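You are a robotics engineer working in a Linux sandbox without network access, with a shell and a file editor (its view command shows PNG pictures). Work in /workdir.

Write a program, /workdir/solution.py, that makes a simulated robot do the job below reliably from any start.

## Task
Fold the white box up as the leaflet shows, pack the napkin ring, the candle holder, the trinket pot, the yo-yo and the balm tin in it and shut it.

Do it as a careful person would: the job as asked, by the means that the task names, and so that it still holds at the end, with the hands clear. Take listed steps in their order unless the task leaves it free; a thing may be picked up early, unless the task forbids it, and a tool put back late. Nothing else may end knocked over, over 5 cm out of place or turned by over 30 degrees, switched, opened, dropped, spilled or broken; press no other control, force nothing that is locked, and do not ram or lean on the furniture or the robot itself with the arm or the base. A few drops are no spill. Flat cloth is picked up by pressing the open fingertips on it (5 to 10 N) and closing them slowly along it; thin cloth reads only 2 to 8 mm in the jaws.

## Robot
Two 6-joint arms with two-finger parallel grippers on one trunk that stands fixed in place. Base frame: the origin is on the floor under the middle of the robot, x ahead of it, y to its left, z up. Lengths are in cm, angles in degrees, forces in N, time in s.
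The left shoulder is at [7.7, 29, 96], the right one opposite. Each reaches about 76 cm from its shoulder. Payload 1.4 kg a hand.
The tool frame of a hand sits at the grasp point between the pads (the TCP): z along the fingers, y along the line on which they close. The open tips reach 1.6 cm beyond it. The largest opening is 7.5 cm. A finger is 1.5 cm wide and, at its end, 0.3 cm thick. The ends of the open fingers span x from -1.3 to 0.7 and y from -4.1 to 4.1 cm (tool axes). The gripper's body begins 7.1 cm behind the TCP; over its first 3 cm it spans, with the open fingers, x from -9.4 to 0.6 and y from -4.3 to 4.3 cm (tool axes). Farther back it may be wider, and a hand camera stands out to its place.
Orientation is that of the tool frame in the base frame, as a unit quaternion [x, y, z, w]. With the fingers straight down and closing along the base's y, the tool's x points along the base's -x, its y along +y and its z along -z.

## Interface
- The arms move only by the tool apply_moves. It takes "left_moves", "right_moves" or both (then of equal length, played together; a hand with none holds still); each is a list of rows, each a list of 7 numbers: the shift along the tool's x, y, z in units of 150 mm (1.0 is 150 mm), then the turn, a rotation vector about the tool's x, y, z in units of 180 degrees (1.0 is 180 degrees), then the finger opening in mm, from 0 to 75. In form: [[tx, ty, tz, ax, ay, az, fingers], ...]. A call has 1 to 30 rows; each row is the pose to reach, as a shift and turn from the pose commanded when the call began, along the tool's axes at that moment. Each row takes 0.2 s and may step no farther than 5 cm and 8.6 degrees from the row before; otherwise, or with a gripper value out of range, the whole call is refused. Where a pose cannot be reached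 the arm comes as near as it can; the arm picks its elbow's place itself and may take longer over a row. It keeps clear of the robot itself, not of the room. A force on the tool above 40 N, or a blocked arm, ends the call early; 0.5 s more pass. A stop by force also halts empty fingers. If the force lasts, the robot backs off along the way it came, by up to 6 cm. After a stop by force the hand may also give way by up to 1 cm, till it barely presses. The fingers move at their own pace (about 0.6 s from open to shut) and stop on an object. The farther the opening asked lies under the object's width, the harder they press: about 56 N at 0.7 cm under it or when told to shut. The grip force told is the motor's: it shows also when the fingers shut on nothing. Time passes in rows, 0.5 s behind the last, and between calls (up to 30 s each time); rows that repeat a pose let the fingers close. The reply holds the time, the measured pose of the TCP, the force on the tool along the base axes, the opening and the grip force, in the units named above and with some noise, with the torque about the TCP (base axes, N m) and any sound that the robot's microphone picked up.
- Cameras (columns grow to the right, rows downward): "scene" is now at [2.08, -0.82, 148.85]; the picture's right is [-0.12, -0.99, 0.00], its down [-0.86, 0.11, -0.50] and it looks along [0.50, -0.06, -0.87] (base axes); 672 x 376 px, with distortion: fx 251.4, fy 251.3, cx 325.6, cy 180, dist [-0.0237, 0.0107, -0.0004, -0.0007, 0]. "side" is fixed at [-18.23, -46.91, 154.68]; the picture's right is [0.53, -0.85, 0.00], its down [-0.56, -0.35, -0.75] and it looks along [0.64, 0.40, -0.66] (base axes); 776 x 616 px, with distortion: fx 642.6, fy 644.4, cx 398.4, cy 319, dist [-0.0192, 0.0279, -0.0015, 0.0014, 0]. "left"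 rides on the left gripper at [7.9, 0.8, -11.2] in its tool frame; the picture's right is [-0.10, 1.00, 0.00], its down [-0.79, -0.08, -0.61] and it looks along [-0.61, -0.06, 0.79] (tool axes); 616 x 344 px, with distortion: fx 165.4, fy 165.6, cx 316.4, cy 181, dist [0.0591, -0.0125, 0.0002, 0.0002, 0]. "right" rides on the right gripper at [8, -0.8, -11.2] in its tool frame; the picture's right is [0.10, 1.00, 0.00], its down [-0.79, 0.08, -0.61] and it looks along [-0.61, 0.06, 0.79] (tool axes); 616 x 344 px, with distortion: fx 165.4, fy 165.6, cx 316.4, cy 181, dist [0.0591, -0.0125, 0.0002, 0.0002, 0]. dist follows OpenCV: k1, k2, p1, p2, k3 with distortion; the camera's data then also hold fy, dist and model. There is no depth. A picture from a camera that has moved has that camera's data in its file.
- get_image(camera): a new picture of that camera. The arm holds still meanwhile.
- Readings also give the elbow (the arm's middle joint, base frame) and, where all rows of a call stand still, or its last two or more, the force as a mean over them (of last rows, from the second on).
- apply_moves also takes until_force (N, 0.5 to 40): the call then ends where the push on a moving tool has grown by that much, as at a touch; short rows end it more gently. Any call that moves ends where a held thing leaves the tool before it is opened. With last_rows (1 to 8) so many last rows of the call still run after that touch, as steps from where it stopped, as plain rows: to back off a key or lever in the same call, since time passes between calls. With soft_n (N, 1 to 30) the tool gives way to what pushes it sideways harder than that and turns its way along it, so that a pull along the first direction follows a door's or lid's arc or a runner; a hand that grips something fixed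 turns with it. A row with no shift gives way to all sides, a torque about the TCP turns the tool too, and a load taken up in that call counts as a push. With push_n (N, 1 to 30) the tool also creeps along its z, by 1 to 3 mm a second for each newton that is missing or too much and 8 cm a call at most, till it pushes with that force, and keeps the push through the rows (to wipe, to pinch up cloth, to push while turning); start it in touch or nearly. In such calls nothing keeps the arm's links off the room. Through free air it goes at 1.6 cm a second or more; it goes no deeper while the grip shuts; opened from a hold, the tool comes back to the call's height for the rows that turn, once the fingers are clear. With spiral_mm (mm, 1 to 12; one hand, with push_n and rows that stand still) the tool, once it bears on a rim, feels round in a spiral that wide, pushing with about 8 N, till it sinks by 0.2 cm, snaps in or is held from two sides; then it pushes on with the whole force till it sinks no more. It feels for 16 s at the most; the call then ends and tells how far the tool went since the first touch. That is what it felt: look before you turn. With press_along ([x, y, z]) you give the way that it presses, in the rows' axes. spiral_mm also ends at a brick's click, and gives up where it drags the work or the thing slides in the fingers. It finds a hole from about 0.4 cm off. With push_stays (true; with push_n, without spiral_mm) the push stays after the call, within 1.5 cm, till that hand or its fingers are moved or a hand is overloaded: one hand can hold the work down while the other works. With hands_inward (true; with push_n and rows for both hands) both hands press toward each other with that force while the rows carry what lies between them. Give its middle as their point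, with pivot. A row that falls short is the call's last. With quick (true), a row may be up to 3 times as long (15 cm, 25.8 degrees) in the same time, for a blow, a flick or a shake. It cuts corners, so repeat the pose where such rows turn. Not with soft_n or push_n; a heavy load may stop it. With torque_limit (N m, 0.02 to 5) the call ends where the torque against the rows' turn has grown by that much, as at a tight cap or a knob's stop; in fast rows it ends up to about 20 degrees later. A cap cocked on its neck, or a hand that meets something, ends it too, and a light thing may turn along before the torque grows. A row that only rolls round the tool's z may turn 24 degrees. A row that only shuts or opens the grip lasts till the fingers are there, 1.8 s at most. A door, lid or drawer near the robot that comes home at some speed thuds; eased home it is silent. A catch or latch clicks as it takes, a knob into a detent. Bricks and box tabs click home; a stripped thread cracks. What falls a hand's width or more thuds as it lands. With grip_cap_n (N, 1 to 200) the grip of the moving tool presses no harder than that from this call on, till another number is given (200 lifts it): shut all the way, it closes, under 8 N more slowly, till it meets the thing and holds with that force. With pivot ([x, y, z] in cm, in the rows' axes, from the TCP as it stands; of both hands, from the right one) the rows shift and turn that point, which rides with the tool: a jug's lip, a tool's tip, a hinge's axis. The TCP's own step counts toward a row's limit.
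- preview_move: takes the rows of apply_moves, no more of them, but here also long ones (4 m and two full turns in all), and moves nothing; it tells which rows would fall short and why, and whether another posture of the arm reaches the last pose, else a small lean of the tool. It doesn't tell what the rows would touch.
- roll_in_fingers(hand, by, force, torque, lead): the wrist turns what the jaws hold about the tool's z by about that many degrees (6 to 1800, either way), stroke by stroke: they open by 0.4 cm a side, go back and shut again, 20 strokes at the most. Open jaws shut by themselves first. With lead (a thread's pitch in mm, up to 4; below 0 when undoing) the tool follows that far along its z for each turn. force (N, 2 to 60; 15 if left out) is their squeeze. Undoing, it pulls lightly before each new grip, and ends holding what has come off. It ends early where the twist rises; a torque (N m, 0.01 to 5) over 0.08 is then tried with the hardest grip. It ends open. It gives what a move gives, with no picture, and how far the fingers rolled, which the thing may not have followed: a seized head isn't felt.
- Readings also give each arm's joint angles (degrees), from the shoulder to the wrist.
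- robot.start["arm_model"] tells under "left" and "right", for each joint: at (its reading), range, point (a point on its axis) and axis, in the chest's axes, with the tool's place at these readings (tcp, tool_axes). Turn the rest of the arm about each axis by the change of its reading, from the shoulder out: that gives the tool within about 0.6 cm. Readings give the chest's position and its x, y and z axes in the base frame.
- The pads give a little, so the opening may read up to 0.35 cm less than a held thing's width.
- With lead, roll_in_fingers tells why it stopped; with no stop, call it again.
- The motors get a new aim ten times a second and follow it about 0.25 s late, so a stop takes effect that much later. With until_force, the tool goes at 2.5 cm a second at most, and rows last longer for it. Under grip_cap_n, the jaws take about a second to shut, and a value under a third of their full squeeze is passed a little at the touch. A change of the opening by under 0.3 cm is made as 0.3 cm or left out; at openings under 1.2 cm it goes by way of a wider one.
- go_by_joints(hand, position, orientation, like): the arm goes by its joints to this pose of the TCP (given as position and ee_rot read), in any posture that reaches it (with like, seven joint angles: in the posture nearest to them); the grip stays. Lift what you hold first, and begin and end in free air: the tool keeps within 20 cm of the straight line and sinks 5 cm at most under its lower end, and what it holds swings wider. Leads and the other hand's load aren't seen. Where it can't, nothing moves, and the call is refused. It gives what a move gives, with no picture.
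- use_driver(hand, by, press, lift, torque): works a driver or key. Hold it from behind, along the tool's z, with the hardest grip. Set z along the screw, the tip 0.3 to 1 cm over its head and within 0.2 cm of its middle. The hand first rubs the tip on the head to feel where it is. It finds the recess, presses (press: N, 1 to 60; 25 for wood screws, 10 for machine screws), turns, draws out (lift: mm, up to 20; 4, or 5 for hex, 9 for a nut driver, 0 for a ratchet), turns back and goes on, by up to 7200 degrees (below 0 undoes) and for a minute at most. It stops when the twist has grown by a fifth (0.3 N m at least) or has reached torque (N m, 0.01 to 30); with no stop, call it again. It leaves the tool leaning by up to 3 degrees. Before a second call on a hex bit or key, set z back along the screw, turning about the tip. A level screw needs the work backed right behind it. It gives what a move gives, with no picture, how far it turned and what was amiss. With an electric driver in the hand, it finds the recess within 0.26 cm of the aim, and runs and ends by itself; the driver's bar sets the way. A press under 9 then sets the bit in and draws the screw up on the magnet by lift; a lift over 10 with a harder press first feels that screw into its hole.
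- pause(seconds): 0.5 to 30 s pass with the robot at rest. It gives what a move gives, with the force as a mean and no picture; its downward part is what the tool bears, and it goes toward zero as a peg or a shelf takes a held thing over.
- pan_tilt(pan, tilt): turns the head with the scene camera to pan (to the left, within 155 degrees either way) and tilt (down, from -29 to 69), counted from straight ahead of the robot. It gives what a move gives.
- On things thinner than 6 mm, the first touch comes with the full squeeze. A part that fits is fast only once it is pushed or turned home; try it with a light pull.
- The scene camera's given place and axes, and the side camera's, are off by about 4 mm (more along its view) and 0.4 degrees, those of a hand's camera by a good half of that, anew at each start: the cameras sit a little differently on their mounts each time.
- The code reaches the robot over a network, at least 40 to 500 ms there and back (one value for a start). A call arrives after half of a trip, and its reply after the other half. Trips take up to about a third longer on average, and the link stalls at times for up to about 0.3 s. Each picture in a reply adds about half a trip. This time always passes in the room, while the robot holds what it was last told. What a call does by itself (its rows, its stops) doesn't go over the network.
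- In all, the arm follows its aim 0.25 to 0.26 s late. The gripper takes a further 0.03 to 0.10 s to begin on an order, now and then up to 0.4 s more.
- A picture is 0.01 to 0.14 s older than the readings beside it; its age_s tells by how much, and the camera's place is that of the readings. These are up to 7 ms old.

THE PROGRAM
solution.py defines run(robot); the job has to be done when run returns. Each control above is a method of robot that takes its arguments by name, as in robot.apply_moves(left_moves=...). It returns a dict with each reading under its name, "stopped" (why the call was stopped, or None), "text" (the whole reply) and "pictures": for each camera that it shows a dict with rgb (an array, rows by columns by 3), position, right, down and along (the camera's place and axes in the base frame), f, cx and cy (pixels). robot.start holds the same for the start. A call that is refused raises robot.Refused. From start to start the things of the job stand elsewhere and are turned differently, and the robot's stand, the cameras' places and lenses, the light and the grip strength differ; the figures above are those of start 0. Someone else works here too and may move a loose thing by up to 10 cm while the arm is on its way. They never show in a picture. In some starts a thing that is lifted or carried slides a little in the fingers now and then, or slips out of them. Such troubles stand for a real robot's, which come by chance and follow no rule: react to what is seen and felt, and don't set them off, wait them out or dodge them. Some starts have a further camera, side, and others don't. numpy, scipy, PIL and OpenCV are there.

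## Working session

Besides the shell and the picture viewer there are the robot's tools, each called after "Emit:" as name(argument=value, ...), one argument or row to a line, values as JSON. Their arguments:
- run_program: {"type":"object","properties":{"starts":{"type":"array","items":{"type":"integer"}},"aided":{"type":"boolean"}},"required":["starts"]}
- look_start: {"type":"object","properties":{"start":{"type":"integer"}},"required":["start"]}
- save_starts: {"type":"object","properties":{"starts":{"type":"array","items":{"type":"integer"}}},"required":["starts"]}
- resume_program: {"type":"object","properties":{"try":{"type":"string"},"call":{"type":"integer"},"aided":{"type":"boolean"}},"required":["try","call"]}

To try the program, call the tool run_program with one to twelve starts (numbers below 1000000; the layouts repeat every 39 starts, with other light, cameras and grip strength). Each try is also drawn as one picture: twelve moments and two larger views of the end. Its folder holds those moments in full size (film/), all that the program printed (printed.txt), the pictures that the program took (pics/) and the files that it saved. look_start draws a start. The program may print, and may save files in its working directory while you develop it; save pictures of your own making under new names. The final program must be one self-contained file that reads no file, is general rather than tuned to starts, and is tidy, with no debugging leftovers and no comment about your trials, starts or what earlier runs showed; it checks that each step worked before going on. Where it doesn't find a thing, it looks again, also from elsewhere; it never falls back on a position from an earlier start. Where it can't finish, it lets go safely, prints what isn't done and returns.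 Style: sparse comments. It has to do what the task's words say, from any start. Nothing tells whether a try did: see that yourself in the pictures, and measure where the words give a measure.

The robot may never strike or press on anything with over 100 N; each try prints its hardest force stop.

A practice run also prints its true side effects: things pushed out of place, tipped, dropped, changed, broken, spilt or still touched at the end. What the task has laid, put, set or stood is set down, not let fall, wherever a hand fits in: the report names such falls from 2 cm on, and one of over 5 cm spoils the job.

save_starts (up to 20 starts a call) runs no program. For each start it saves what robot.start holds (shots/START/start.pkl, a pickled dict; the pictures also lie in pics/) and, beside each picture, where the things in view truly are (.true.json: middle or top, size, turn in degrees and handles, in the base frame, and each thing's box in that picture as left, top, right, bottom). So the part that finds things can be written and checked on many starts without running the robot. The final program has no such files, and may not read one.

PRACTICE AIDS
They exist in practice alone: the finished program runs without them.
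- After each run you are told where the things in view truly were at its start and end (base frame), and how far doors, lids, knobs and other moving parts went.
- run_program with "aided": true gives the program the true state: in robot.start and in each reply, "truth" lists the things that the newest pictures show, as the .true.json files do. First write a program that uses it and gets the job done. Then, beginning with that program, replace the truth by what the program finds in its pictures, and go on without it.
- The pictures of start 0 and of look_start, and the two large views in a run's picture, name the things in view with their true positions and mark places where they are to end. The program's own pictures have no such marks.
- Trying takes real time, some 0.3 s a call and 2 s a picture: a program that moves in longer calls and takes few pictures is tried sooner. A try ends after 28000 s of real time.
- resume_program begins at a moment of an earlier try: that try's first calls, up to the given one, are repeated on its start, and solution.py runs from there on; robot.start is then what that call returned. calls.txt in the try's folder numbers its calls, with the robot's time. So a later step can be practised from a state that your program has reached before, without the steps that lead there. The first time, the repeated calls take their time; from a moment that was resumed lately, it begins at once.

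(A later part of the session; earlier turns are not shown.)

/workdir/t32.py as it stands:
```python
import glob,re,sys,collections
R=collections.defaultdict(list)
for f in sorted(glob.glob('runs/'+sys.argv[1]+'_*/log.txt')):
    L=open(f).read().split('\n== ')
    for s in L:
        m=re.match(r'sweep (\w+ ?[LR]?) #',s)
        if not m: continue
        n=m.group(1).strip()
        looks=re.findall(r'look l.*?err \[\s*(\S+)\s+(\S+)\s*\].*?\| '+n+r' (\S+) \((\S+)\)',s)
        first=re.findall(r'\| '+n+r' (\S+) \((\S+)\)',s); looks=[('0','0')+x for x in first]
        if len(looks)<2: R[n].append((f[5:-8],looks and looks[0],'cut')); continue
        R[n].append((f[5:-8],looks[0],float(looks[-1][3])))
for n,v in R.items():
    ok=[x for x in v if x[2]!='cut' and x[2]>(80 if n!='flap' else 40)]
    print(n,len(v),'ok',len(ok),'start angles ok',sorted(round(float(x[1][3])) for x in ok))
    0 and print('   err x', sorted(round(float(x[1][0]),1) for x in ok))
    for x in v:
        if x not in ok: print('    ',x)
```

Emit:
run_program(
  starts=[1149,1188,1122,1161,1068,1107,1048,1087],
  aided=true,
)

```text
start 1149: the program ran to its end; ended at 968 s after 579 calls; force stops 0; side effects: none; picture: runs/078_start1149/film.png
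truly, at the start (base frame, cm): white box middle [43.2, 14.3, 74.1], turned 0.0 degrees; napkin ring middle [43.9, -11.1, 75.0], turned 19.0 degrees; white box inside top [43.2, 14.5, 74.3], turned 0.0 degrees; candle holder middle [39.9, -19.8, 75.0], turned 83.0 degrees; trinket pot middle [32.2, -21.1, 75.1], turned 50.0 degrees; yo-yo middle [50.5, -20.5, 75.1], turned 174.0 degrees; balm tin middle [53.4, -11.1, 74.9], turned 50.0 degrees; white box left front ear middle [32.9, 3.9, 74.1], turned to -0.0 degrees (shut 90.0, open 0.0); white box left side middle [33.0, 14.4, 74.1], turned to -0.0 degrees (shut 90.0, open 0.0); white box front wall middle [43.1, 3.8, 74.1], turned to -0.0 degrees (shut 90.0, open 0.0); white box wall top middle [43.1, 1.0, 74.1], turned to -0.0 degrees (shut 90.0, open 0.0); white box inner wall middle [43.1, -1.9, 74.1], turned to -0.0 degrees (shut 90.0, open 0.0); white box left back ear middle [33.0, 24.8, 74.1], turned to 0.0 degrees (shut 90.0, open 0.0); white box back wall middle [43.2, 24.8, 74.1], turned to -0.0 degrees (shut 90.0, open 0.0); white box right front ear middle [53.3, 3.8, 74.1], turned to -0.0 degrees (shut 90.0, open 0.0); white box right side middle [53.4, 14.3, 74.1], turned to -0.0 degrees (shut 90.0, open 0.0)
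truly, at the end (base frame, cm): white box middle [39.2, -1.8, 74.1], turned -2.0 degrees; napkin ring middle [35.3, -5.6, 75.3], turned 73.0 degrees; white box inside top [39.2, -1.6, 74.3], turned -2.0 degrees; candle holder middle [42.8, -5.1, 75.3], turned 153.0 degrees; trinket pot middle [38.7, -0.7, 75.4], turned 89.0 degrees; yo-yo middle [35.8, 3.2, 75.4], turned -113.0 degrees; balm tin middle [42.9, 3.0, 75.2], turned 120.0 degrees; white box wall top middle [38.9, -9.4, 79.2], turned to 91.4 degrees (shut 90.0, open 0.0); white box left front ear middle [34.2, -9.2, 76.7], turned to 89.6 degrees (shut 90.0, open 0.0); white box front wall middle [38.9, -9.7, 76.7], turned to 89.5 degrees (shut 90.0, open 0.0); white box inner wall middle [38.9, -9.0, 76.7], turned to 88.6 degrees (shut 90.0, open 0.0); white box lid flap middle [38.9, -8.6, 77.2], turned to 86.7 degrees (shut 90.0, open 0.0)
truly, parts that move: white box left front ear turns from 90 (shut) to 0 (open) degrees: -0 at the start, -61.7 to 165.7 on the way, 89.6 at the end; white box left side turns from 90 (shut) to 0 (open) degrees: -0 at the start, -0 to 155.9 on the way, 89.4 at the end; white box front wall turns from 90 (shut) to 0 (open) degrees: -0 at the start, -0.3 to 90.5 on the way, 89.5 at the end; white box wall top turns from 90 (shut) to 0 (open) degrees: -0 at the start, -1.1 to 92.3 on the way, 91.4 at the end; white box inner wall turns from 90 (shut) to 0 (open) degrees: -0 at the start, -0 to 126.6 on the way, 88.6 at the end; white box left back ear turns from 90 (shut) to 0 (open) degrees: 0 at the start, -61.7 to 165.1 on the way, 89.6 at the end; white box back wall turns from 90 (shut) to 0 (open) degrees: -0 at the start, -0.7 to 90.5 on the way, 89.3 at the end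; white box right front ear turns from 90 (shut) to 0 (open) degrees: -0 at the start, -72.2 to 166 on the way, 89.6 at the end
The box is folded, packed and shut.

start 1188: the program ran to its end; ended at 1114 s after 606 calls; force stops 0; side effects: none; picture: runs/078_start1188/film.png
truly, at the start (base frame, cm): white box middle [43.2, 14.3, 74.1], turned 0.0 degrees; napkin ring middle [43.9, -11.1, 75.0], turned 19.0 degrees; white box inside top [43.2, 14.5, 74.3], turned 0.0 degrees; candle holder middle [39.9, -19.8, 75.0], turned 83.0 degrees; trinket pot middle [32.2, -21.1, 75.1], turned 50.0 degrees; yo-yo middle [50.5, -20.5, 75.1], turned 174.0 degrees; balm tin middle [53.4, -11.1, 74.9], turned 50.0 degrees; white box left front ear middle [32.9, 3.9, 74.1], turned to -0.0 degrees (shut 90.0, open 0.0); white box left side middle [33.0, 14.4, 74.1], turned to -0.0 degrees (shut 90.0, open 0.0); white box inner wall middle [43.1, -1.9, 74.1], turned to -0.0 degrees (shut 90.0, open 0.0); white box wall top middle [43.1, 1.0, 74.1], turned to -0.0 degrees (shut 90.0, open 0.0); white box front wall middle [43.1, 3.8, 74.1], turned to -0.0 degrees (shut 90.0, open 0.0); white box left back ear middle [33.0, 24.8, 74.1], turned to 0.0 degrees (shut 90.0, open 0.0); white box right front ear middle [53.3, 3.8, 74.1], turned to -0.0 degrees (shut 90.0, open 0.0); white box back wall middle [43.2, 24.8, 74.1], turned to -0.0 degrees (shut 90.0, open 0.0); white box right side middle [53.4, 14.3, 74.1], turned to -0.0 degrees (shut 90.0, open 0.0)
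truly, at the end (base frame, cm): white box middle [39.2, -2.5, 74.1], turned -3.0 degrees; napkin ring middle [35.4, -5.6, 75.3], turned 71.0 degrees; white box inside top [39.2, -2.4, 74.3], turned -3.0 degrees; candle holder middle [42.9, -6.0, 75.3], turned 150.0 degrees; trinket pot middle [39.6, -1.1, 75.4], turned 89.0 degrees; yo-yo middle [36.0, 2.5, 75.4], turned -114.0 degrees; balm tin middle [43.0, 2.0, 75.2], turned 117.0 degrees; white box wall top middle [38.9, -10.1, 79.2], turned to 91.4 degrees (shut 90.0, open 0.0); white box left front ear middle [34.1, -9.9, 76.7], turned to 89.6 degrees (shut 90.0, open 0.0); white box front wall middle [38.8, -10.5, 76.7], turned to 89.5 degrees (shut 90.0, open 0.0); white box inner wall middle [38.9, -9.8, 76.7], turned to 88.7 degrees (shut 90.0, open 0.0); white box lid flap middle [38.9, -9.3, 77.1], turned to 86.1 degrees (shut 90.0, open 0.0)
truly, parts that move: white box left front ear turns from 90 (shut) to 0 (open) degrees: -0 at the start, -69.2 to 165.5 on the way, 89.6 at the end; white box left side turns from 90 (shut) to 0 (open) degrees: -0 at the start, -0 to 158.3 on the way, 89.4 at the end; white box inner wall turns from 90 (shut) to 0 (open) degrees: -0 at the start, -0 to 128.4 on the way, 88.7 at the end; white box wall top turns from 90 (shut) to 0 (open) degrees: -0 at the start, -0.8 to 92.1 on the way, 91.4 at the end; white box front wall turns from 90 (shut) to 0 (open) degrees: -0 at the start, -0.3 to 90.5 on the way, 89.5 at the end; white box left back ear turns from 90 (shut) to 0 (open) degrees: 0 at the start, -69.1 to 164.4 on the way, 89.6 at the end; white box right front ear turns from 90 (shut) to 0 (open) degrees: -0 at the start, -73 to 166.2 on the way, 89.6 at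 the end; white box back wall turns from 90 (shut) to 0 (open) degrees: -0 at the start, -0.2 to 90.5 on the way, 89 at the end
The box is folded, packed and shut.

start 1122: the program ran to its end; ended at 1433 s after 748 calls; force stops 0; side effects: none; picture: runs/078_start1122/film.png
truly, at the start (base frame, cm): white box middle [41.0, 31.3, 74.1], turned -14.0 degrees; napkin ring middle [34.5, 0.0, 75.0], turned 175.0 degrees; white box inside top [41.1, 31.5, 74.3], turned -14.0 degrees; candle holder middle [55.1, 3.8, 75.0], turned 3.0 degrees; trinket pot middle [45.8, 2.7, 75.1], turned -93.0 degrees; yo-yo middle [61.5, -9.4, 75.1], turned 109.0 degrees; balm tin middle [32.7, -11.5, 74.9], turned 7.0 degrees; white box left side middle [31.1, 33.8, 74.1], turned to -0.0 degrees (shut 90.0, open 0.0); white box left front ear middle [28.6, 23.6, 74.1], turned to -0.0 degrees (shut 90.0, open 0.0); white box front wall middle [38.5, 21.1, 74.1], turned to -0.0 degrees (shut 90.0, open 0.0); white box wall top middle [37.8, 18.3, 74.1], turned to -0.0 degrees (shut 90.0, open 0.0); white box inner wall middle [37.1, 15.6, 74.1], turned to -0.0 degrees (shut 90.0, open 0.0); white box left back ear middle [33.7, 43.9, 74.1], turned to 0.0 degrees (shut 90.0, open 0.0); white box back wall middle [43.6, 41.5, 74.1], turned to -0.0 degrees (shut 90.0, open 0.0); white box right side middle [51.0, 28.8, 74.1], turned to -0.0 degrees (shut 90.0, open 0.0); white box right front ear middle [48.4, 18.6, 74.1], turned to -0.0 degrees (shut 90.0, open 0.0)
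truly, at the end (base frame, cm): white box middle [38.7, -1.6, 74.1], turned -1.0 degrees; napkin ring middle [35.0, -5.1, 75.3], turned -143.0 degrees; white box inside top [38.7, -1.4, 74.3], turned -1.0 degrees; candle holder middle [42.5, -4.8, 75.3], turned 53.0 degrees; trinket pot middle [38.5, -0.2, 75.4], turned -42.0 degrees; yo-yo middle [35.4, 3.4, 75.4], turned 173.0 degrees; balm tin middle [42.4, 2.9, 75.2], turned 49.0 degrees; white box wall top middle [38.6, -9.2, 79.2], turned to 91.9 degrees (shut 90.0, open 0.0); white box left front ear middle [33.9, -9.1, 76.7], turned to 89.6 degrees (shut 90.0, open 0.0); white box front wall middle [38.6, -9.5, 76.7], turned to 89.5 degrees (shut 90.0, open 0.0); white box inner wall middle [38.6, -8.9, 76.7], turned to 88.5 degrees (shut 90.0, open 0.0)
truly, parts that move: white box left side turns from 90 (shut) to 0 (open) degrees: -0 at the start, -0 to 157.7 on the way, 89.4 at the end; white box left front ear turns from 90 (shut) to 0 (open) degrees: -0 at the start, -67.4 to 165.1 on the way, 89.6 at the end; white box front wall turns from 90 (shut) to 0 (open) degrees: -0 at the start, -0.2 to 90.5 on the way, 89.5 at the end; white box wall top turns from 90 (shut) to 0 (open) degrees: -0 at the start, -0.6 to 92 on the way, 91.9 at the end; white box inner wall turns from 90 (shut) to 0 (open) degrees: -0 at the start, -0 to 126.8 on the way, 88.5 at the end; white box left back ear turns from 90 (shut) to 0 (open) degrees: 0 at the start, -67.3 to 164.2 on the way, 89.5 at the end; white box back wall turns from 90 (shut) to 0 (open) degrees: -0 at the start, -1 to 90.5 on the way, 87.6 at the end; white box right side turns from 90 (shut) to 0 (open) degrees: -0 at the start, -0 to 159.1 on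 the way, 89.4 at the end
The box is folded, packed and shut.

start 1161: the program ran to its end; ended at 1451 s after 741 calls; force stops 0; side effects: none; picture: runs/078_start1161/film.png
truly, at the start (base frame, cm): white box middle [41.0, 31.3, 74.1], turned -14.0 degrees; napkin ring middle [34.5, 0.0, 75.0], turned 175.0 degrees; white box inside top [41.1, 31.5, 74.3], turned -14.0 degrees; candle holder middle [55.1, 3.8, 75.0], turned 3.0 degrees; trinket pot middle [45.8, 2.7, 75.1], turned -93.0 degrees; yo-yo middle [61.5, -9.4, 75.1], turned 109.0 degrees; balm tin middle [32.7, -11.5, 74.9], turned 7.0 degrees; white box left front ear middle [28.6, 23.6, 74.1], turned to -0.0 degrees (shut 90.0, open 0.0); white box front wall middle [38.5, 21.1, 74.1], turned to -0.0 degrees (shut 90.0, open 0.0); white box wall top middle [37.8, 18.3, 74.1], turned to -0.0 degrees (shut 90.0, open 0.0); white box inner wall middle [37.1, 15.6, 74.1], turned to -0.0 degrees (shut 90.0, open 0.0); white box left side middle [31.1, 33.8, 74.1], turned to -0.0 degrees (shut 90.0, open 0.0); white box right front ear middle [48.4, 18.6, 74.1], turned to -0.0 degrees (shut 90.0, open 0.0); white box right side middle [51.0, 28.8, 74.1], turned to -0.0 degrees (shut 90.0, open 0.0); white box left back ear middle [33.7, 43.9, 74.1], turned to 0.0 degrees (shut 90.0, open 0.0); white box back wall middle [43.6, 41.5, 74.1], turned to -0.0 degrees (shut 90.0, open 0.0)
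truly, at the end (base frame, cm): white box middle [39.0, -1.6, 74.1], turned -1.0 degrees; napkin ring middle [35.3, -5.3, 75.3], turned -143.0 degrees; white box inside top [39.0, -1.4, 74.3], turned -1.0 degrees; candle holder middle [43.1, -4.7, 75.3], turned 46.0 degrees; trinket pot middle [38.6, -0.4, 75.4], turned -44.0 degrees; yo-yo middle [35.7, 3.4, 75.4], turned 172.0 degrees; balm tin middle [42.6, 3.2, 75.2], turned 47.0 degrees; white box wall top middle [38.9, -9.2, 79.2], turned to 91.2 degrees (shut 90.0, open 0.0); white box left front ear middle [34.1, -9.1, 76.7], turned to 89.6 degrees (shut 90.0, open 0.0); white box front wall middle [38.9, -9.5, 76.7], turned to 89.5 degrees (shut 90.0, open 0.0)
truly, parts that move: white box left front ear turns from 90 (shut) to 0 (open) degrees: -0 at the start, -69.7 to 164.9 on the way, 89.6 at the end; white box front wall turns from 90 (shut) to 0 (open) degrees: -0 at the start, -0.3 to 90.5 on the way, 89.5 at the end; white box wall top turns from 90 (shut) to 0 (open) degrees: -0 at the start, -0.6 to 91.3 on the way, 91.2 at the end; white box inner wall turns from 90 (shut) to 0 (open) degrees: -0 at the start, -0 to 127.2 on the way, 89.1 at the end; white box left side turns from 90 (shut) to 0 (open) degrees: -0 at the start, -0 to 158.6 on the way, 89.3 at the end; white box right front ear turns from 90 (shut) to 0 (open) degrees: -0 at the start, -69.1 to 167.4 on the way, 89.6 at the end; white box right side turns from 90 (shut) to 0 (open) degrees: -0 at the start, -0 to 158.4 on the way, 89.3 at the end; white box left back ear turns from 90 (shut) to 0 (open) degrees: 0 at the start, -69.7 to 163.6 on the way, 89.5 at the end
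The box is folded, packed and shut.

start 1068: the program ran to its end; ended at 1719 s after 920 calls; force stops 0; side effects: none; picture: runs/078_start1068/film.png
truly, at the start (base frame, cm): white box middle [37.4, 23.1, 74.1], turned 3.0 degrees; napkin ring middle [21.6, -7.1, 75.0], turned 51.0 degrees; white box inside top [37.4, 23.2, 74.3], turned 3.0 degrees; candle holder middle [20.7, -24.4, 75.0], turned -140.0 degrees; trinket pot middle [50.8, -7.1, 75.1], turned 106.0 degrees; yo-yo middle [32.3, -2.0, 75.1], turned -125.0 degrees; balm tin middle [34.9, -18.7, 74.9], turned -163.0 degrees; white box left front ear middle [27.7, 12.0, 74.1], turned to -0.0 degrees (shut 90.0, open 0.0); white box wall top middle [38.1, 9.7, 74.1], turned to -0.0 degrees (shut 90.0, open 0.0); white box inner wall middle [38.2, 6.9, 74.1], turned to -0.0 degrees (shut 90.0, open 0.0); white box front wall middle [37.9, 12.6, 74.1], turned to -0.0 degrees (shut 90.0, open 0.0); white box left side middle [27.2, 22.5, 74.1], turned to -0.0 degrees (shut 90.0, open 0.0); white box right front ear middle [48.1, 13.1, 74.1], turned to -0.0 degrees (shut 90.0, open 0.0); white box right side middle [47.6, 23.6, 74.1], turned to -0.0 degrees (shut 90.0, open 0.0); white box left back ear middle [26.6, 32.9, 74.1], turned to 0.0 degrees (shut 90.0, open 0.0); white box back wall middle [36.8, 33.5, 74.1], turned to -0.0 degrees (shut 90.0, open 0.0)
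truly, at the end (base frame, cm): white box middle [37.6, -2.2, 74.1], turned -1.0 degrees; napkin ring middle [33.6, -5.7, 75.3], turned 126.0 degrees; white box inside top [37.6, -2.0, 74.3], turned -1.0 degrees; candle holder middle [41.2, -6.0, 75.3], turned -105.0 degrees; trinket pot middle [37.4, -1.4, 75.4], turned 167.0 degrees; yo-yo middle [34.2, 2.4, 75.4], turned -89.0 degrees; balm tin middle [41.3, 2.2, 75.2], turned -94.0 degrees; white box wall top middle [37.4, -9.8, 79.2], turned to 90.9 degrees (shut 90.0, open 0.0); white box left front ear middle [32.6, -9.6, 76.7], turned to 89.6 degrees (shut 90.0, open 0.0); white box front wall middle [37.4, -10.1, 76.7], turned to 89.4 degrees (shut 90.0, open 0.0); white box inner wall middle [37.4, -9.4, 76.7], turned to 88.3 degrees (shut 90.0, open 0.0); white box lid flap middle [37.4, -8.9, 77.3], turned to 87.6 degrees (shut 90.0, open 0.0); white box right front ear middle [42.1, -9.9, 76.7], turned to 89.6 degrees (shut 90.0, open 0.0)
truly, parts that move: white box left front ear turns from 90 (shut) to 0 (open) degrees: -0 at the start, -57.9 to 163.9 on the way, 89.6 at the end; white box wall top turns from 90 (shut) to 0 (open) degrees: -0 at the start, -0.4 to 92.2 on the way, 90.9 at the end; white box inner wall turns from 90 (shut) to 0 (open) degrees: -0 at the start, -0 to 130.2 on the way, 88.3 at the end; white box front wall turns from 90 (shut) to 0 (open) degrees: -0 at the start, -0.2 to 90.5 on the way, 89.4 at the end; white box left side turns from 90 (shut) to 0 (open) degrees: -0 at the start, -0 to 154.9 on the way, 89.2 at the end; white box right front ear turns from 90 (shut) to 0 (open) degrees: -0 at the start, -73.7 to 166.6 on the way, 89.6 at the end; white box right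 side turns from 90 (shut) to 0 (open) degrees: -0 at the start, -0 to 159.7 on the way, 89.3 at the end; white box left back ear turns from 90 (shut) to 0 (open) degrees: 0 at the start, -57.8 to 164.2 on the way, 89.5 at the end
The box is folded, packed and shut.

start 1107: the program ran to its end; ended at 1719 s after 938 calls; force stops 0; side effects: none; picture: runs/078_start1107/film.png
truly, at the start (base frame, cm): white box middle [37.4, 23.1, 74.1], turned 3.0 degrees; napkin ring middle [21.6, -7.1, 75.0], turned 51.0 degrees; white box inside top [37.4, 23.2, 74.3], turned 3.0 degrees; candle holder middle [20.7, -24.4, 75.0], turned -140.0 degrees; trinket pot middle [50.8, -7.1, 75.1], turned 106.0 degrees; yo-yo middle [32.3, -2.0, 75.1], turned -125.0 degrees; balm tin middle [34.9, -18.7, 74.9], turned -163.0 degrees; white box inner wall middle [38.2, 6.9, 74.1], turned to -0.0 degrees (shut 90.0, open 0.0); white box wall top middle [38.1, 9.7, 74.1], turned to -0.0 degrees (shut 90.0, open 0.0); white box left front ear middle [27.7, 12.0, 74.1], turned to -0.0 degrees (shut 90.0, open 0.0); white box front wall middle [37.9, 12.6, 74.1], turned to -0.0 degrees (shut 90.0, open 0.0); white box left side middle [27.2, 22.5, 74.1], turned to -0.0 degrees (shut 90.0, open 0.0); white box right front ear middle [48.1, 13.1, 74.1], turned to -0.0 degrees (shut 90.0, open 0.0); white box right side middle [47.6, 23.6, 74.1], turned to -0.0 degrees (shut 90.0, open 0.0); white box left back ear middle [26.6, 32.9, 74.1], turned to 0.0 degrees (shut 90.0, open 0.0); white box back wall middle [36.8, 33.5, 74.1], turned to -0.0 degrees (shut 90.0, open 0.0)
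truly, at the end (base frame, cm): white box middle [37.3, -1.4, 74.1], turned -1.0 degrees; napkin ring middle [33.5, -4.9, 75.3], turned 122.0 degrees; white box inside top [37.3, -1.3, 74.3], turned -1.0 degrees; candle holder middle [41.1, -5.7, 75.3], turned -102.0 degrees; trinket pot middle [37.3, -0.7, 75.4], turned 167.0 degrees; yo-yo middle [33.8, 3.1, 75.4], turned -89.0 degrees; balm tin middle [41.0, 3.1, 75.2], turned -98.0 degrees; white box wall top middle [37.1, -9.0, 79.3], turned to 78.4 degrees (shut 90.0, open 0.0); white box lid flap middle [37.1, -8.2, 78.6], turned to 90.9 degrees (shut 90.0, open 0.0); white box lid middle [37.3, -0.6, 80.0], turned to 87.3 degrees (shut 90.0, open 0.0); white box inner wall middle [37.1, -8.6, 76.9], turned to 100.6 degrees (shut 90.0, open 0.0); white box front wall middle [37.1, -9.4, 76.7], turned to 89.6 degrees (shut 90.0, open 0.0); white box right front ear middle [41.8, -9.1, 76.7], turned to 89.6 degrees (shut 90.0, open 0.0); white box left front ear middle [32.3, -8.9, 76.7], turned to 89.6 degrees (shut 90.0, open 0.0); white box right lid wing middle [44.3, -1.3, 78.1], turned to 93.8 degrees (shut 90.0, open 0.0); white box left lid wing middle [30.1, -1.0, 78.0], turned to 91.4 degrees (shut 90.0, open 0.0)
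truly, parts that move: white box inner wall turns from 90 (shut) to 0 (open) degrees: -0 at the start, -0 to 127.2 on the way, 100.6 at the end; white box wall top turns from 90 (shut) to 0 (open) degrees: -0 at the start, -0.3 to 91.8 on the way, 78.4 at the end; white box left front ear turns from 90 (shut) to 0 (open) degrees: -0 at the start, -61.4 to 163.4 on the way, 89.6 at the end; white box front wall turns from 90 (shut) to 0 (open) degrees: -0 at the start, -0.3 to 90.5 on the way, 89.6 at the end; white box left side turns from 90 (shut) to 0 (open) degrees: -0 at the start, -0 to 155.8 on the way, 89.2 at the end; white box right front ear turns from 90 (shut) to 0 (open) degrees: -0 at the start, -73.1 to 168.1 on the way, 89.6 at the end; white box right side turns from 90 (shut) to 0 (open) degrees: -0 at the start, -0 to 159.6 on the way, 89.3 at the end; white box left back ear turns from 90 (shut) to 0 (open) degrees: 0 at the start, -61.3 to 163.4 on the way, 89.4 at the end
CRASH

start 1048: the program ran to its end; ended at 1163 s after 719 calls; force stops 0; side effects: none; picture: runs/078_start1048/film.png
truly, at the start (base frame, cm): white box middle [44.3, 30.8, 74.1], turned -1.0 degrees; napkin ring middle [28.8, -3.5, 75.0], turned -80.0 degrees; white box inside top [44.3, 30.9, 74.3], turned -1.0 degrees; candle holder middle [41.5, 3.2, 75.0], turned 162.0 degrees; trinket pot middle [43.5, -12.8, 75.1], turned -63.0 degrees; yo-yo middle [54.7, -3.0, 75.1], turned 76.0 degrees; balm tin middle [57.2, 7.7, 74.9], turned 5.0 degrees; white box left front ear middle [33.8, 20.5, 74.1], turned to -0.0 degrees (shut 90.0, open 0.0); white box left side middle [34.1, 31.0, 74.1], turned to -0.0 degrees (shut 90.0, open 0.0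); white box front wall middle [44.0, 20.3, 74.1], turned to -0.0 degrees (shut 90.0, open 0.0); white box wall top middle [43.9, 17.4, 74.1], turned to -0.0 degrees (shut 90.0, open 0.0); white box inner wall middle [43.9, 14.6, 74.1], turned to -0.0 degrees (shut 90.0, open 0.0); white box left back ear middle [34.4, 41.4, 74.1], turned to 0.0 degrees (shut 90.0, open 0.0); white box back wall middle [44.6, 41.2, 74.1], turned to -0.0 degrees (shut 90.0, open 0.0); white box right front ear middle [54.2, 20.0, 74.1], turned to -0.0 degrees (shut 90.0, open 0.0); white box right side middle [54.5, 30.5, 74.1], turned to -0.0 degrees (shut 90.0, open 0.0)
truly, at the end (base frame, cm): white box middle [38.7, -3.8, 74.1], turned -1.0 degrees; napkin ring middle [34.6, -7.7, 75.3], turned -50.0 degrees; white box inside top [38.7, -3.6, 74.3], turned -1.0 degrees; candle holder middle [42.3, -7.3, 75.3], turned -139.0 degrees; trinket pot middle [38.8, -2.6, 75.4], turned 2.0 degrees; yo-yo middle [34.6, 0.5, 75.4], turned 122.0 degrees; balm tin middle [42.4, 0.4, 75.2], turned -55.0 degrees; white box wall top middle [38.6, -11.4, 79.2], turned to 91.9 degrees (shut 90.0, open 0.0); white box left front ear middle [33.8, -11.3, 76.7], turned to 89.6 degrees (shut 90.0, open 0.0); white box front wall middle [38.6, -11.7, 76.7], turned to 89.5 degrees (shut 90.0, open 0.0); white box inner wall middle [38.6, -11.0, 76.7], turned to 87.3 degrees (shut 90.0, open 0.0); white box lid flap middle [38.6, -10.5, 77.1], turned to 86.9 degrees (shut 90.0, open 0.0); white box right front ear middle [43.3, -11.4, 76.7], turned to 89.6 degrees (shut 90.0, open 0.0)
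truly, parts that move: white box left front ear turns from 90 (shut) to 0 (open) degrees: -0 at the start, -56.7 to 166.3 on the way, 89.6 at the end; white box left side turns from 90 (shut) to 0 (open) degrees: -0 at the start, -0 to 154.5 on the way, 89.5 at the end; white box front wall turns from 90 (shut) to 0 (open) degrees: -0 at the start, -0.3 to 90.5 on the way, 89.5 at the end; white box wall top turns from 90 (shut) to 0 (open) degrees: -0 at the start, -0.5 to 93.2 on the way, 91.9 at the end; white box inner wall turns from 90 (shut) to 0 (open) degrees: -0 at the start, -0 to 132.3 on the way, 87.3 at the end; white box left back ear turns from 90 (shut) to 0 (open) degrees: 0 at the start, -56.7 to 166.2 on the way, 89.5 at the end; white box back wall turns from 90 (shut) to 0 (open) degrees: -0 at the start, -0.2 to 90.5 on the way, 88.8 at the end; white box right front ear turns from 90 (shut) to 0 (open) degrees: -0 at the start, -63.1 to 165 on the way, 89.6 at the end
The box is folded, packed and shut.

start 1087: the program ran to its end; ended at 1238 s after 763 calls; force stops 0; side effects: none; picture: runs/078_start1087/film.png
truly, at the start (base frame, cm): white box middle [44.3, 30.8, 74.1], turned -1.0 degrees; napkin ring middle [28.8, -3.5, 75.0], turned -80.0 degrees; white box inside top [44.3, 31.0, 74.3], turned -1.0 degrees; candle holder middle [41.5, 3.2, 75.0], turned 162.0 degrees; trinket pot middle [43.5, -12.8, 75.1], turned -63.0 degrees; yo-yo middle [54.7, -2.9, 75.1], turned 76.0 degrees; balm tin middle [57.2, 7.7, 74.9], turned 5.0 degrees; white box left front ear middle [33.8, 20.5, 74.1], turned to -0.0 degrees (shut 90.0, open 0.0); white box left side middle [34.1, 31.0, 74.1], turned to -0.0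 degrees (shut 90.0, open 0.0); white box front wall middle [44.0, 20.3, 74.1], turned to -0.0 degrees (shut 90.0, open 0.0); white box wall top middle [43.9, 17.4, 74.1], turned to -0.0 degrees (shut 90.0, open 0.0); white box inner wall middle [43.9, 14.6, 74.1], turned to -0.0 degrees (shut 90.0, open 0.0); white box left back ear middle [34.3, 41.5, 74.1], turned to 0.0 degrees (shut 90.0, open 0.0); white box back wall middle [44.5, 41.3, 74.1], turned to -0.0 degrees (shut 90.0, open 0.0); white box right front ear middle [54.2, 20.0, 74.1], turned to -0.0 degrees (shut 90.0, open 0.0); white box right side middle [54.5, 30.5, 74.1], turned to -0.0 degrees (shut 90.0, open 0.0)
truly, at the end (base frame, cm): white box middle [38.8, -3.6, 74.1], turned -2.0 degrees; napkin ring middle [34.8, -7.1, 75.3], turned -52.0 degrees; white box inside top [38.8, -3.4, 74.3], turned -2.0 degrees; candle holder middle [42.4, -7.4, 75.3], turned -151.0 degrees; trinket pot middle [39.9, -2.3, 75.4], turned 2.0 degrees; yo-yo middle [34.5, -1.2, 75.4], turned 140.0 degrees; balm tin middle [42.9, 1.2, 75.2], turned 11.0 degrees; white box wall top middle [38.6, -11.2, 79.2], turned to 92.3 degrees (shut 90.0, open 0.0); white box left front ear middle [33.8, -11.0, 76.7], turned to 89.6 degrees (shut 90.0, open 0.0); white box front wall middle [38.6, -11.5, 76.7], turned to 89.5 degrees (shut 90.0, open 0.0); white box inner wall middle [38.6, -10.8, 76.7], turned to 87.0 degrees (shut 90.0, open 0.0); white box lid flap middle [38.6, -10.4, 77.1], turned to 86.9 degrees (shut 90.0, open 0.0); white box right front ear middle [43.3, -11.3, 76.7], turned to 89.6 degrees (shut 90.0, open 0.0)
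truly, parts that move: white box left front ear turns from 90 (shut) to 0 (open) degrees: -0 at the start, -66.6 to 165.5 on the way, 89.6 at the end; white box left side turns from 90 (shut) to 0 (open) degrees: -0 at the start, -0 to 157.6 on the way, 89.6 at the end; white box front wall turns from 90 (shut) to 0 (open) degrees: -0 at the start, -0.7 to 90.5 on the way, 89.5 at the end; white box wall top turns from 90 (shut) to 0 (open) degrees: -0 at the start, -0.7 to 93.5 on the way, 92.3 at the end; white box inner wall turns from 90 (shut) to 0 (open) degrees: -0 at the start, -0 to 126.8 on the way, 87 at the end; white box left back ear turns from 90 (shut) to 0 (open) degrees: 0 at the start, -66.6 to 163.4 on the way, 89.5 at the end; white box back wall turns from 90 (shut) to 0 (open) degrees: -0 at the start, -0.2 to 90.5 on the way, 87.8 at the end; white box right front ear turns from 90 (shut) to 0 (open) degrees: -0 at the start, -74.3 to 164.9 on the way, 89.6 at the end
The box is folded, packed and shut.
```

```bash
cd /workdir; for d in runs/078_*; do echo $d; grep -h -E "FAILED|!!" $d/log.txt | cut -c1-170; done; python3 t32.py 078; grep -n "^==" runs/078_start1107/log.txt | sed -n '/front/,$p' | cut -c1-70 | paste - - | tail -50
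```

```text
runs/078_start1048
  !! left hand out of reach, approached as far as the arm can row 1 (row 1: the arm would meet the other arm; short by 0.3 cm and 0.0 degrees)
  FAILED Blocked('left hand out of reach, approached as far as the arm can')
  !! stopped in row 6 (right hand): the held thing left the tool; the commanded pose is now the measured one
  !! stopped in row 6 (right hand): the held thing left the tool; the commanded pose is now the measured one
runs/078_start1068
  !! left hand out of reach, approached as far as the arm can row 5 (row 5: the arm would meet the other arm; short by 1.2 cm and 1.0 degrees)
  FAILED Blocked('left hand out of reach, approached as far as the arm can')
  !! right hand out of reach, approached as far as the arm can row 1 (row 1: the arm would meet the other arm; short by 3.4 cm and 6.0 degrees)
  !! stopped in row 4 (right hand): the held thing left the tool; the commanded pose is now the measured one
  !! stopped in row 7 (right hand): the held thing left the tool; the commanded pose is now the measured one
  !! left hand out of reach, approached as far as the arm can row 4 (row 4: the arm would meet the other arm; short by 2.6 cm and 2.0 degrees)
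  FAILED Blocked('left hand out of reach, approached as far as the arm can')
runs/078_start1087
  FAILED Moved('the yo-yo is not in the fingers')
  !! left hand out of reach, approached as far as the arm can row 2 (row 2: the arm would meet the other arm; short by 0.5 cm and 1.0 degrees)
  FAILED Blocked('left hand out of reach, approached as far as the arm can')
  !! stopped in row 1 (right hand): the held thing left the tool; the commanded pose is now the measured one
  !! stopped in row 6 (right hand): the held thing left the tool; the commanded pose is now the measured one
runs/078_start1107
  !! left hand out of reach, approached as far as the arm can row 5 (row 5: the arm would meet the other arm; short by 1.3 cm and 1.0 degrees)
  FAILED Blocked('left hand out of reach, approached as far as the arm can')
  !! stopped in row 4 (right hand): the held thing left the tool; the commanded pose is now the measured one
  !! left hand out of reach, approached as far as the arm can row 4 (row 4: the arm would meet the other arm; short by 2.5 cm and 1.0 degrees)
  FAILED Blocked('left hand out of reach, approached as far as the arm can')
  FAILED Failed('something is under the lid')
  FAILED Failed('something is under the lid')
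  FAILED Failed('something is under the lid')
  FAILED Failed('something is under the lid')
  FAILED Failed('something is under the lid')
runs/078_start1122
  !! stopped in row 4 (right hand): the held thing left the tool; the commanded pose is now the measured one
runs/078_start1149
  !! stopped in row 4 (right hand): the held thing left the tool; the commanded pose is now the measured one
runs/078_start1161
  !! stopped in row 16 (right hand): the held thing left the tool; the commanded pose is now the measured one
runs/078_start1188
  !! stopped in row 6 (right hand): the held thing left the tool; the commanded pose is now the measured one
  !! stopped in row 4 (right hand): the held thing left the tool; the commanded pose is now the measured one
  FAILED Moved('the balm tin is not in the fingers')
side L 10 ok 8 start angles ok [17, 17, 18, 19, 19, 19, 20, 23]
     ('078_start1068', [], 'cut')
     ('078_start1107', [], 'cut')
side R 10 ok 10 start angles ok [15, 16, 16, 17, 18, 18, 19, 20, 80, 80]
wing L 10 ok 8 start angles ok [18, 19, 19, 19, 19, 20, 20, 21]
     ('078_start1068', [], 'cut')
     ('078_start1107', [], 'cut')
wing R 8 ok 8 start angles ok [15, 16, 19, 19, 20, 24, 26, 26]
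flap 8 ok 8 start angles ok [19, 19, 19, 19, 19, 20, 20, 20]
262:== ear front ear L #400 t=706 real=725	271:== drag 34.7 18.0 #411 t=727 real=755
277:== steady left 0 3.7 #427 t=757 real=789	280:== ear front ear R #434 t=768 real=798
289:== drag 38.7 18.0 #445 t=789 real=829	295:== steady left 0 3.7 #461 t=820 real=859
302:== ease side R #471 t=835 real=875	308:== ease side L #479 t=847 real=891
309:== front #479 t=847 real=891	321:== seat #491 t=874 real=928
329:== tow 38.7 8.0 #506 t=901 real=960	335:== pick balm tin right 21 33 #519 t=922 real=985
338:== pack balm tin #524 t=932 real=994	345:== pick yo-yo right 34 33 #534 t=952 real=1016
348:== pack yo-yo #539 t=962 real=1025	356:== tow 38.7 8.0 #549 t=982 real=1046
362:== pick candle holder right 55 21 #559 t=998 real=1068	365:== pack candle holder #564 t=1008 real=1079
374:== pick napkin ring right 56 21 #574 t=1028 real=1103	377:== pack napkin ring #579 t=1039 real=1115
387:== pick trinket pot right 27 27 #589 t=1057 real=1140	390:== pack trinket pot #594 t=1068 real=1148
401:== tow 37.7 -1.5 #602 t=1082 real=1163	407:== pry flap #614 t=1104 real=1185
414:== tow 35.2 -1.5 #625 t=1126 real=1212	420:== pry wing R #639 t=1149 real=1236
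427:== tow 37.7 -1.5 #650 t=1172 real=1269	433:== pry wing L #664 t=1198 real=1297
448:== steady right 3.0 17.0 #695 t=1256 real=1367	451:== sweep wing L #700 t=1267 real=1380
456:== tow 37.7 -1.5 #711 t=1287 real=1406	462:== steady right 3.0 15.8 #723 t=1309 real=1432
465:== sweep wing L #728 t=1318 real=1438	482:== tow 35.2 -1.5 #749 t=1350 real=1478
490:== steady right -4.0 16.0 #765 t=1379 real=1510	493:== sweep wing R #770 t=1388 real=1517
510:== tow 37.7 -1.5 #791 t=1420 real=1556	516:== steady right -4.0 16.0 #805 t=1446 real=1580
519:== sweep flap #810 t=1455 real=1587	530:== steady right -9.160580073895188e-16 0.8999999999999956 #826 t=1
533:== lift #833 t=1490 real=1625	538:== raise #842 t=1510 real=1656
540:== over #847 t=1524 real=1676	546:== tuck #859 t=1547 real=1712
557:== press #871 t=1575 real=1748	567:== press #888 t=1604 real=1784
577:== press #902 t=1635 real=1812	587:== press #916 t=1666 real=1841
597:== press #930 t=1698 real=1878	
```

```bash
cd /workdir; grep -E "^== (seat|tow|press|tuck|over)|pinched front|towed|press front|top up|ease front|close front|open front" runs/078_start1107/log.txt | cut -c1-150 | sed -n '1,200p' | cut -c1-140 | head -60; sed -n 546,567p runs/078_start1107/log.txt | cut -c1-190
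```

```text
== seat #491 t=874 real=928
     press front 90.5 rim 86.9 inner 93.6 | l [ 5.22 -7.17  4.78] e[-0.38  0.18 -0.82] F[-0.1, -0.3, 25.7] w0.0 41.2 | r [-2.09 -7.5   2.62]
     close front 89.9 rim 87.1 inner 93.4 | l [ 5.44 -7.49  5.2 ] e[-0.16 -0.14 -0.4 ] F[-3.6, 4.3, 5.2] w0.0 40.5 | r [-1.91 -7.62  2.41] e
     press front 90.3 rim 89.7 inner 90.9 | l [ 5.19 -7.19  4.75] e[-0.41  0.16 -0.85] F[1.5, -2.2, 27.2] w0.0 40.7 | r [-1.92 -7.59  2.38] 
     ease front 90.5 rim 90.7 inner 89.8 | l [ 5.19 -7.17  4.74] e[-0.41  0.18 -0.86] F[1.2, -1.7, 26.7] w0.0 40.8 | r [-2.07 -7.55  2.15] e
     top up front 90.5 rim 91.7 inner 88.8 | l [ 5.14 -7.18  4.62] e[-0.46  0.17 -0.98] F[2.7, -1.2, 28.5] w0.0 40.9 
     open front 89.4 rim 90.5 inner 88.7 | l [ 6.75  4.33 10.67] e[-0.25  0.33 -0.33] F[0.5, 0.4, -2.3] w0.0 41.0 | r [-2.11 -7.57  2.12] e[
== tow 38.7 8.0 #506 t=901 real=960
     pinched front 89.5 rim 90.4 inner 90.2 | r [-1.62 -7.7   3.54] e[-0.05 -0.15 -0.06] F[-0.3, 0.8, 3.5] w0.93 15.7 
     towed front 89.5 rim 90.3 inner 90.2 | r [-1.56 -7.27  3.61] e[0.09 0.23 0.01] F[3.7, 4.6, -0.7] w0.93 15.2 
== tow 38.7 8.0 #549 t=982 real=1046
     pinched front 89.5 rim 88.8 inner 91.7 | r [-1.98 -7.49  3.54] e[ 0.02  0.06 -0.06] F[-3.5, -4.1, 0.3] w0.9 33.1 
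     towed front 89.5 rim 88.8 inner 91.7 | r [-2.07 -7.63  3.65] e[0.14 0.03 0.05] F[4.4, 3.9, 0.0] w0.9 34.2 
== tow 37.7 -1.5 #602 t=1082 real=1163
     pinched front 89.5 rim 87.3 inner 93.2 | r [-0.94 -7.64  3.67] e[ 0.06 -0.09  0.07] F[-0.1, 0.8, 3.7] w0.93 17.3 
     towed front 89.5 rim 87.0 inner 93.4 | r [-0.99 -7.62  3.75] e[ 0.19 -0.02  0.15] F[3.6, 2.8, -1.4] w0.93 18.0 
== tow 35.2 -1.5 #625 t=1126 real=1212
     pinched front 89.5 rim 85.5 inner 95.0 | r [ 1.61 -7.56  3.57] e[ 0.11 -0.01 -0.03] F[-0.2, -0.9, 2.1] w0.93 14.3 
     towed front 89.5 rim 85.5 inner 95.0 | r [ 1.59 -7.67  3.65] e[0.26 0.06 0.05] F[3.7, 2.7, -1.8] w0.93 14.4 
== tow 37.7 -1.5 #650 t=1172 real=1269
     pinched front 89.6 rim 83.7 inner 96.6 | r [ 1.22 -7.7   3.51] e[-0.12 -0.15 -0.09] F[0.9, 1.6, 4.2] w0.93 14.1 
     towed front 89.6 rim 83.8 inner 96.7 | r [ 0.97 -7.71  3.58] e[-0.1  -0.05 -0.02] F[-3.9, -2.0, 0.5] w0.93 14.1 
== tow 37.7 -1.5 #711 t=1287 real=1406
     pinched front 89.6 rim 82.3 inner 98.1 | r [-0.18 -7.63  3.54] e[-0.21 -0.08 -0.06] F[-0.7, 0.9, 2.6] w0.93 16.9 
     towed front 89.6 rim 82.3 inner 98.1 | r [-0.25 -7.77  3.64] e[-0.19 -0.02  0.04] F[-3.0, -3.1, 1.1] w0.93 17.0 
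== tow 35.2 -1.5 #749 t=1350 real=1478
     pinched front 89.6 rim 80.9 inner 99.5 | r [ 1.49 -7.57  3.58] e[-0.01 -0.02 -0.02] F[-1.3, -0.6, 6.1] w0.93 17.6 
     towed front 89.6 rim 80.9 inner 99.5 | r [ 1.75 -7.71  3.64] e[0.34 0.08 0.04] F[3.3, 2.5, 0.1] w0.93 17.1 
     towed front 89.6 rim 80.9 inner 99.5 | r [ 1.27 -7.66  3.66] e[0.35 0.04 0.06] F[4.7, 2.1, -1.0] w0.93 17.3 
== tow 37.7 -1.5 #791 t=1420 real=1556
     pinched front 89.6 rim 79.8 inner 100.6 | r [ 1.67 -7.78  3.3 ] e[-0.01 -0.23 -0.3 ] F[0.5, 3.1, 3.1] w0.93 17.0 
     towed front 89.6 rim 79.8 inner 100.6 | r [ 1.24 -7.85  3.52] e[-0.17 -0.19 -0.08] F[-4.0, -3.2, -0.2] w0.93 16.4 
== over #847 t=1524 real=1676
== tuck #859 t=1547 real=1712
== press #871 t=1575 real=1748
== press #888 t=1604 real=1784
== press #902 t=1635 real=1812
== press #916 t=1666 real=1841
== press #930 t=1698 real=1878
== tuck #859 t=1547 real=1712
     e33 f48 back 90.2 lid 58.1 flap 50.6 | l [-0.15  6.01  5.89] e[-0.15  0.01 -0.16] F[-4.3, 0.7, 2.2] w5.6 1.0 | r [-0.13 -6.08 14.03] e[-0.13 -0.02 -0.07] F[-1.1, -1.1, 2.2] w3.0 0.1 
     e33 f75 back 88.5 lid 61.1 flap 70.4 | l [-0.1   5.85  6.02] e[-0.1  -0.15 -0.04] F[-0.8, 0.9, 0.4] w5.6 0.7 | r [-0.23 -5.58 12.92] e[-0.23 -0.01 -0.12] F[0.3, -2.4, 3.1] w3.0 0.2 
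     e33 f95 back 88.1 lid 61.5 flap 91.4 | l [-0.16  5.77  6.02] e[-0.16 -0.23 -0.04] F[-1.7, 2.6, 1.9] w5.6 0.7 | r [-0.22 -4.91 12.35] e[-0.22  0.01 -0.12] F[-4.1, -4.0, 2.6] w3.0 0.4 
     e33 f112 back 87.4 lid 61.8 flap 107.2 | l [-0.15  5.8   6.05] e[-0.15 -0.2  -0.01] F[1.5, 2.8, 0.4] w5.6 0.5 | r [-0.3  -4.28 11.93] e[-0.3  -0.04 -0.25] F[-0.2, -4.3, 3.3] w3.0 0.4 
     e22 f110 back 89.5 lid 66.4 flap 118.0 | l [-0.14  5.14  6.22] e[-0.14 -0.73  0.38] F[2.7, 1.6, 0.2] w5.6 0.4 | r [-0.3  -5.05  9.51] e[-0.3   0.13 -0.03] F[-1.3, -1.9, 3.3] w3.02 1.8 
     e17 f107 back 90.1 lid 70.6 flap 116.8 | l [-0.16  4.98  6.01] e[-0.16 -0.8   0.36] F[-3.5, 1.9, -0.4] w5.6 1.1 | r [-0.3  -5.41  8.43] e[-0.3   0.12  0.11] F[0.1, -1.9, 3.4] w3.02 1.9 
     e14 f104 back 90.4 lid 74.3 flap 117.0 | l [-0.18  4.9   5.79] e[-0.18 -0.82  0.3 ] F[-4.5, 4.8, 1.3] w5.33 0.8 | r [-0.29 -5.6   7.56] e[-0.29  0.13 -0.01] F[-5.4, -2.2, 2.0] w3.02 1.8
     e12 f102 back 90.5 lid 75.7 flap 116.0 | l [-0.2   4.81  5.71] e[-0.2  -0.87  0.33] F[-4.0, 4.0, 1.4] w5.33 1.4 | r [-0.31 -5.67  7.22] e[-0.31  0.17  0.15] F[-0.1, -1.7, 4.1] w3.02 0.9
     let go back 87.2 lid 80.1 flap 93.6 | l [0.03 5.56 5.12] e[ 0.03 -0.12 -0.26] F[2.6, 0.6, 2.8] w5.3 0.3 | r [-0.   -7.76  7.78] e[-0.   -0.08  0.04] F[1.2, 1.0, -3.3] w3.0 0.1 
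     down back 90.2 lid 84.2 flap 94.6 | l [0.01 5.3  4.82] e[ 0.01 -0.3  -0.14] F[-1.8, 2.7, 4.1] w5.3 0.6 | r [ -0.08 -11.09  10.91] e[-0.08 -0.09 -0.09] F[0.2, 1.2, -3.2] w0.0 40.6 
== press #871 t=1575 real=1748
     z8.8 back 90.2 lid 84.3 flap 94.5 | r [ 0.02 -5.36  8.74] e[ 0.02 -0.06 -0.06] F[0.5, -1.5, 2.3] w0.0 40.6 
     z8 back 90.2 lid 84.3 flap 94.5 | r [ 0.1  -5.29  7.9 ] e[ 0.1   0.01 -0.1 ] F[-0.4, -0.7, 1.5] w0.0 41.1 
     z7.2 back 90.2 lid 84.3 flap 94.5 | r [ 0.11 -5.29  7.07] e[ 0.11  0.01 -0.13] F[0.2, -0.9, 2.2] w0.0 41.1 
     z6.5 back 87.9 lid 86.6 flap 91.7 | r [ 0.04 -5.14  6.68] e[0.04 0.16 0.18] F[-2.7, -3.1, 8.2] w0.0 40.8 
     z5.9 back 87.1 lid 87.6 flap 90.6 | r [ 0.02 -5.05  6.54] e[0.02 0.25 0.64] F[0.3, -5.8, 16.9] w0.0 40.7 
     pressed back 87.7 lid 86.7 flap 91.6 | l [-0.06  5.47  4.83] e[-0.06 -0.13 -0.13] F[0.1, 2.7, 6.9] w5.3 0.2 | r [ 0.29 -5.14 11.98] e[ 0.29  0.16 -0.02] F[0.4, -0.7, -2.8] w0.0 41.0 
  FAILED Failed('something is under the lid')
   lid 221.10000000000002 87 (87.1) 92 (87.3) 87 (90.9)
   lid 221.10000000000002 87 (87.1) 92 (87.3) 87 (90.9)
== press #888 t=1604 real=1784
```

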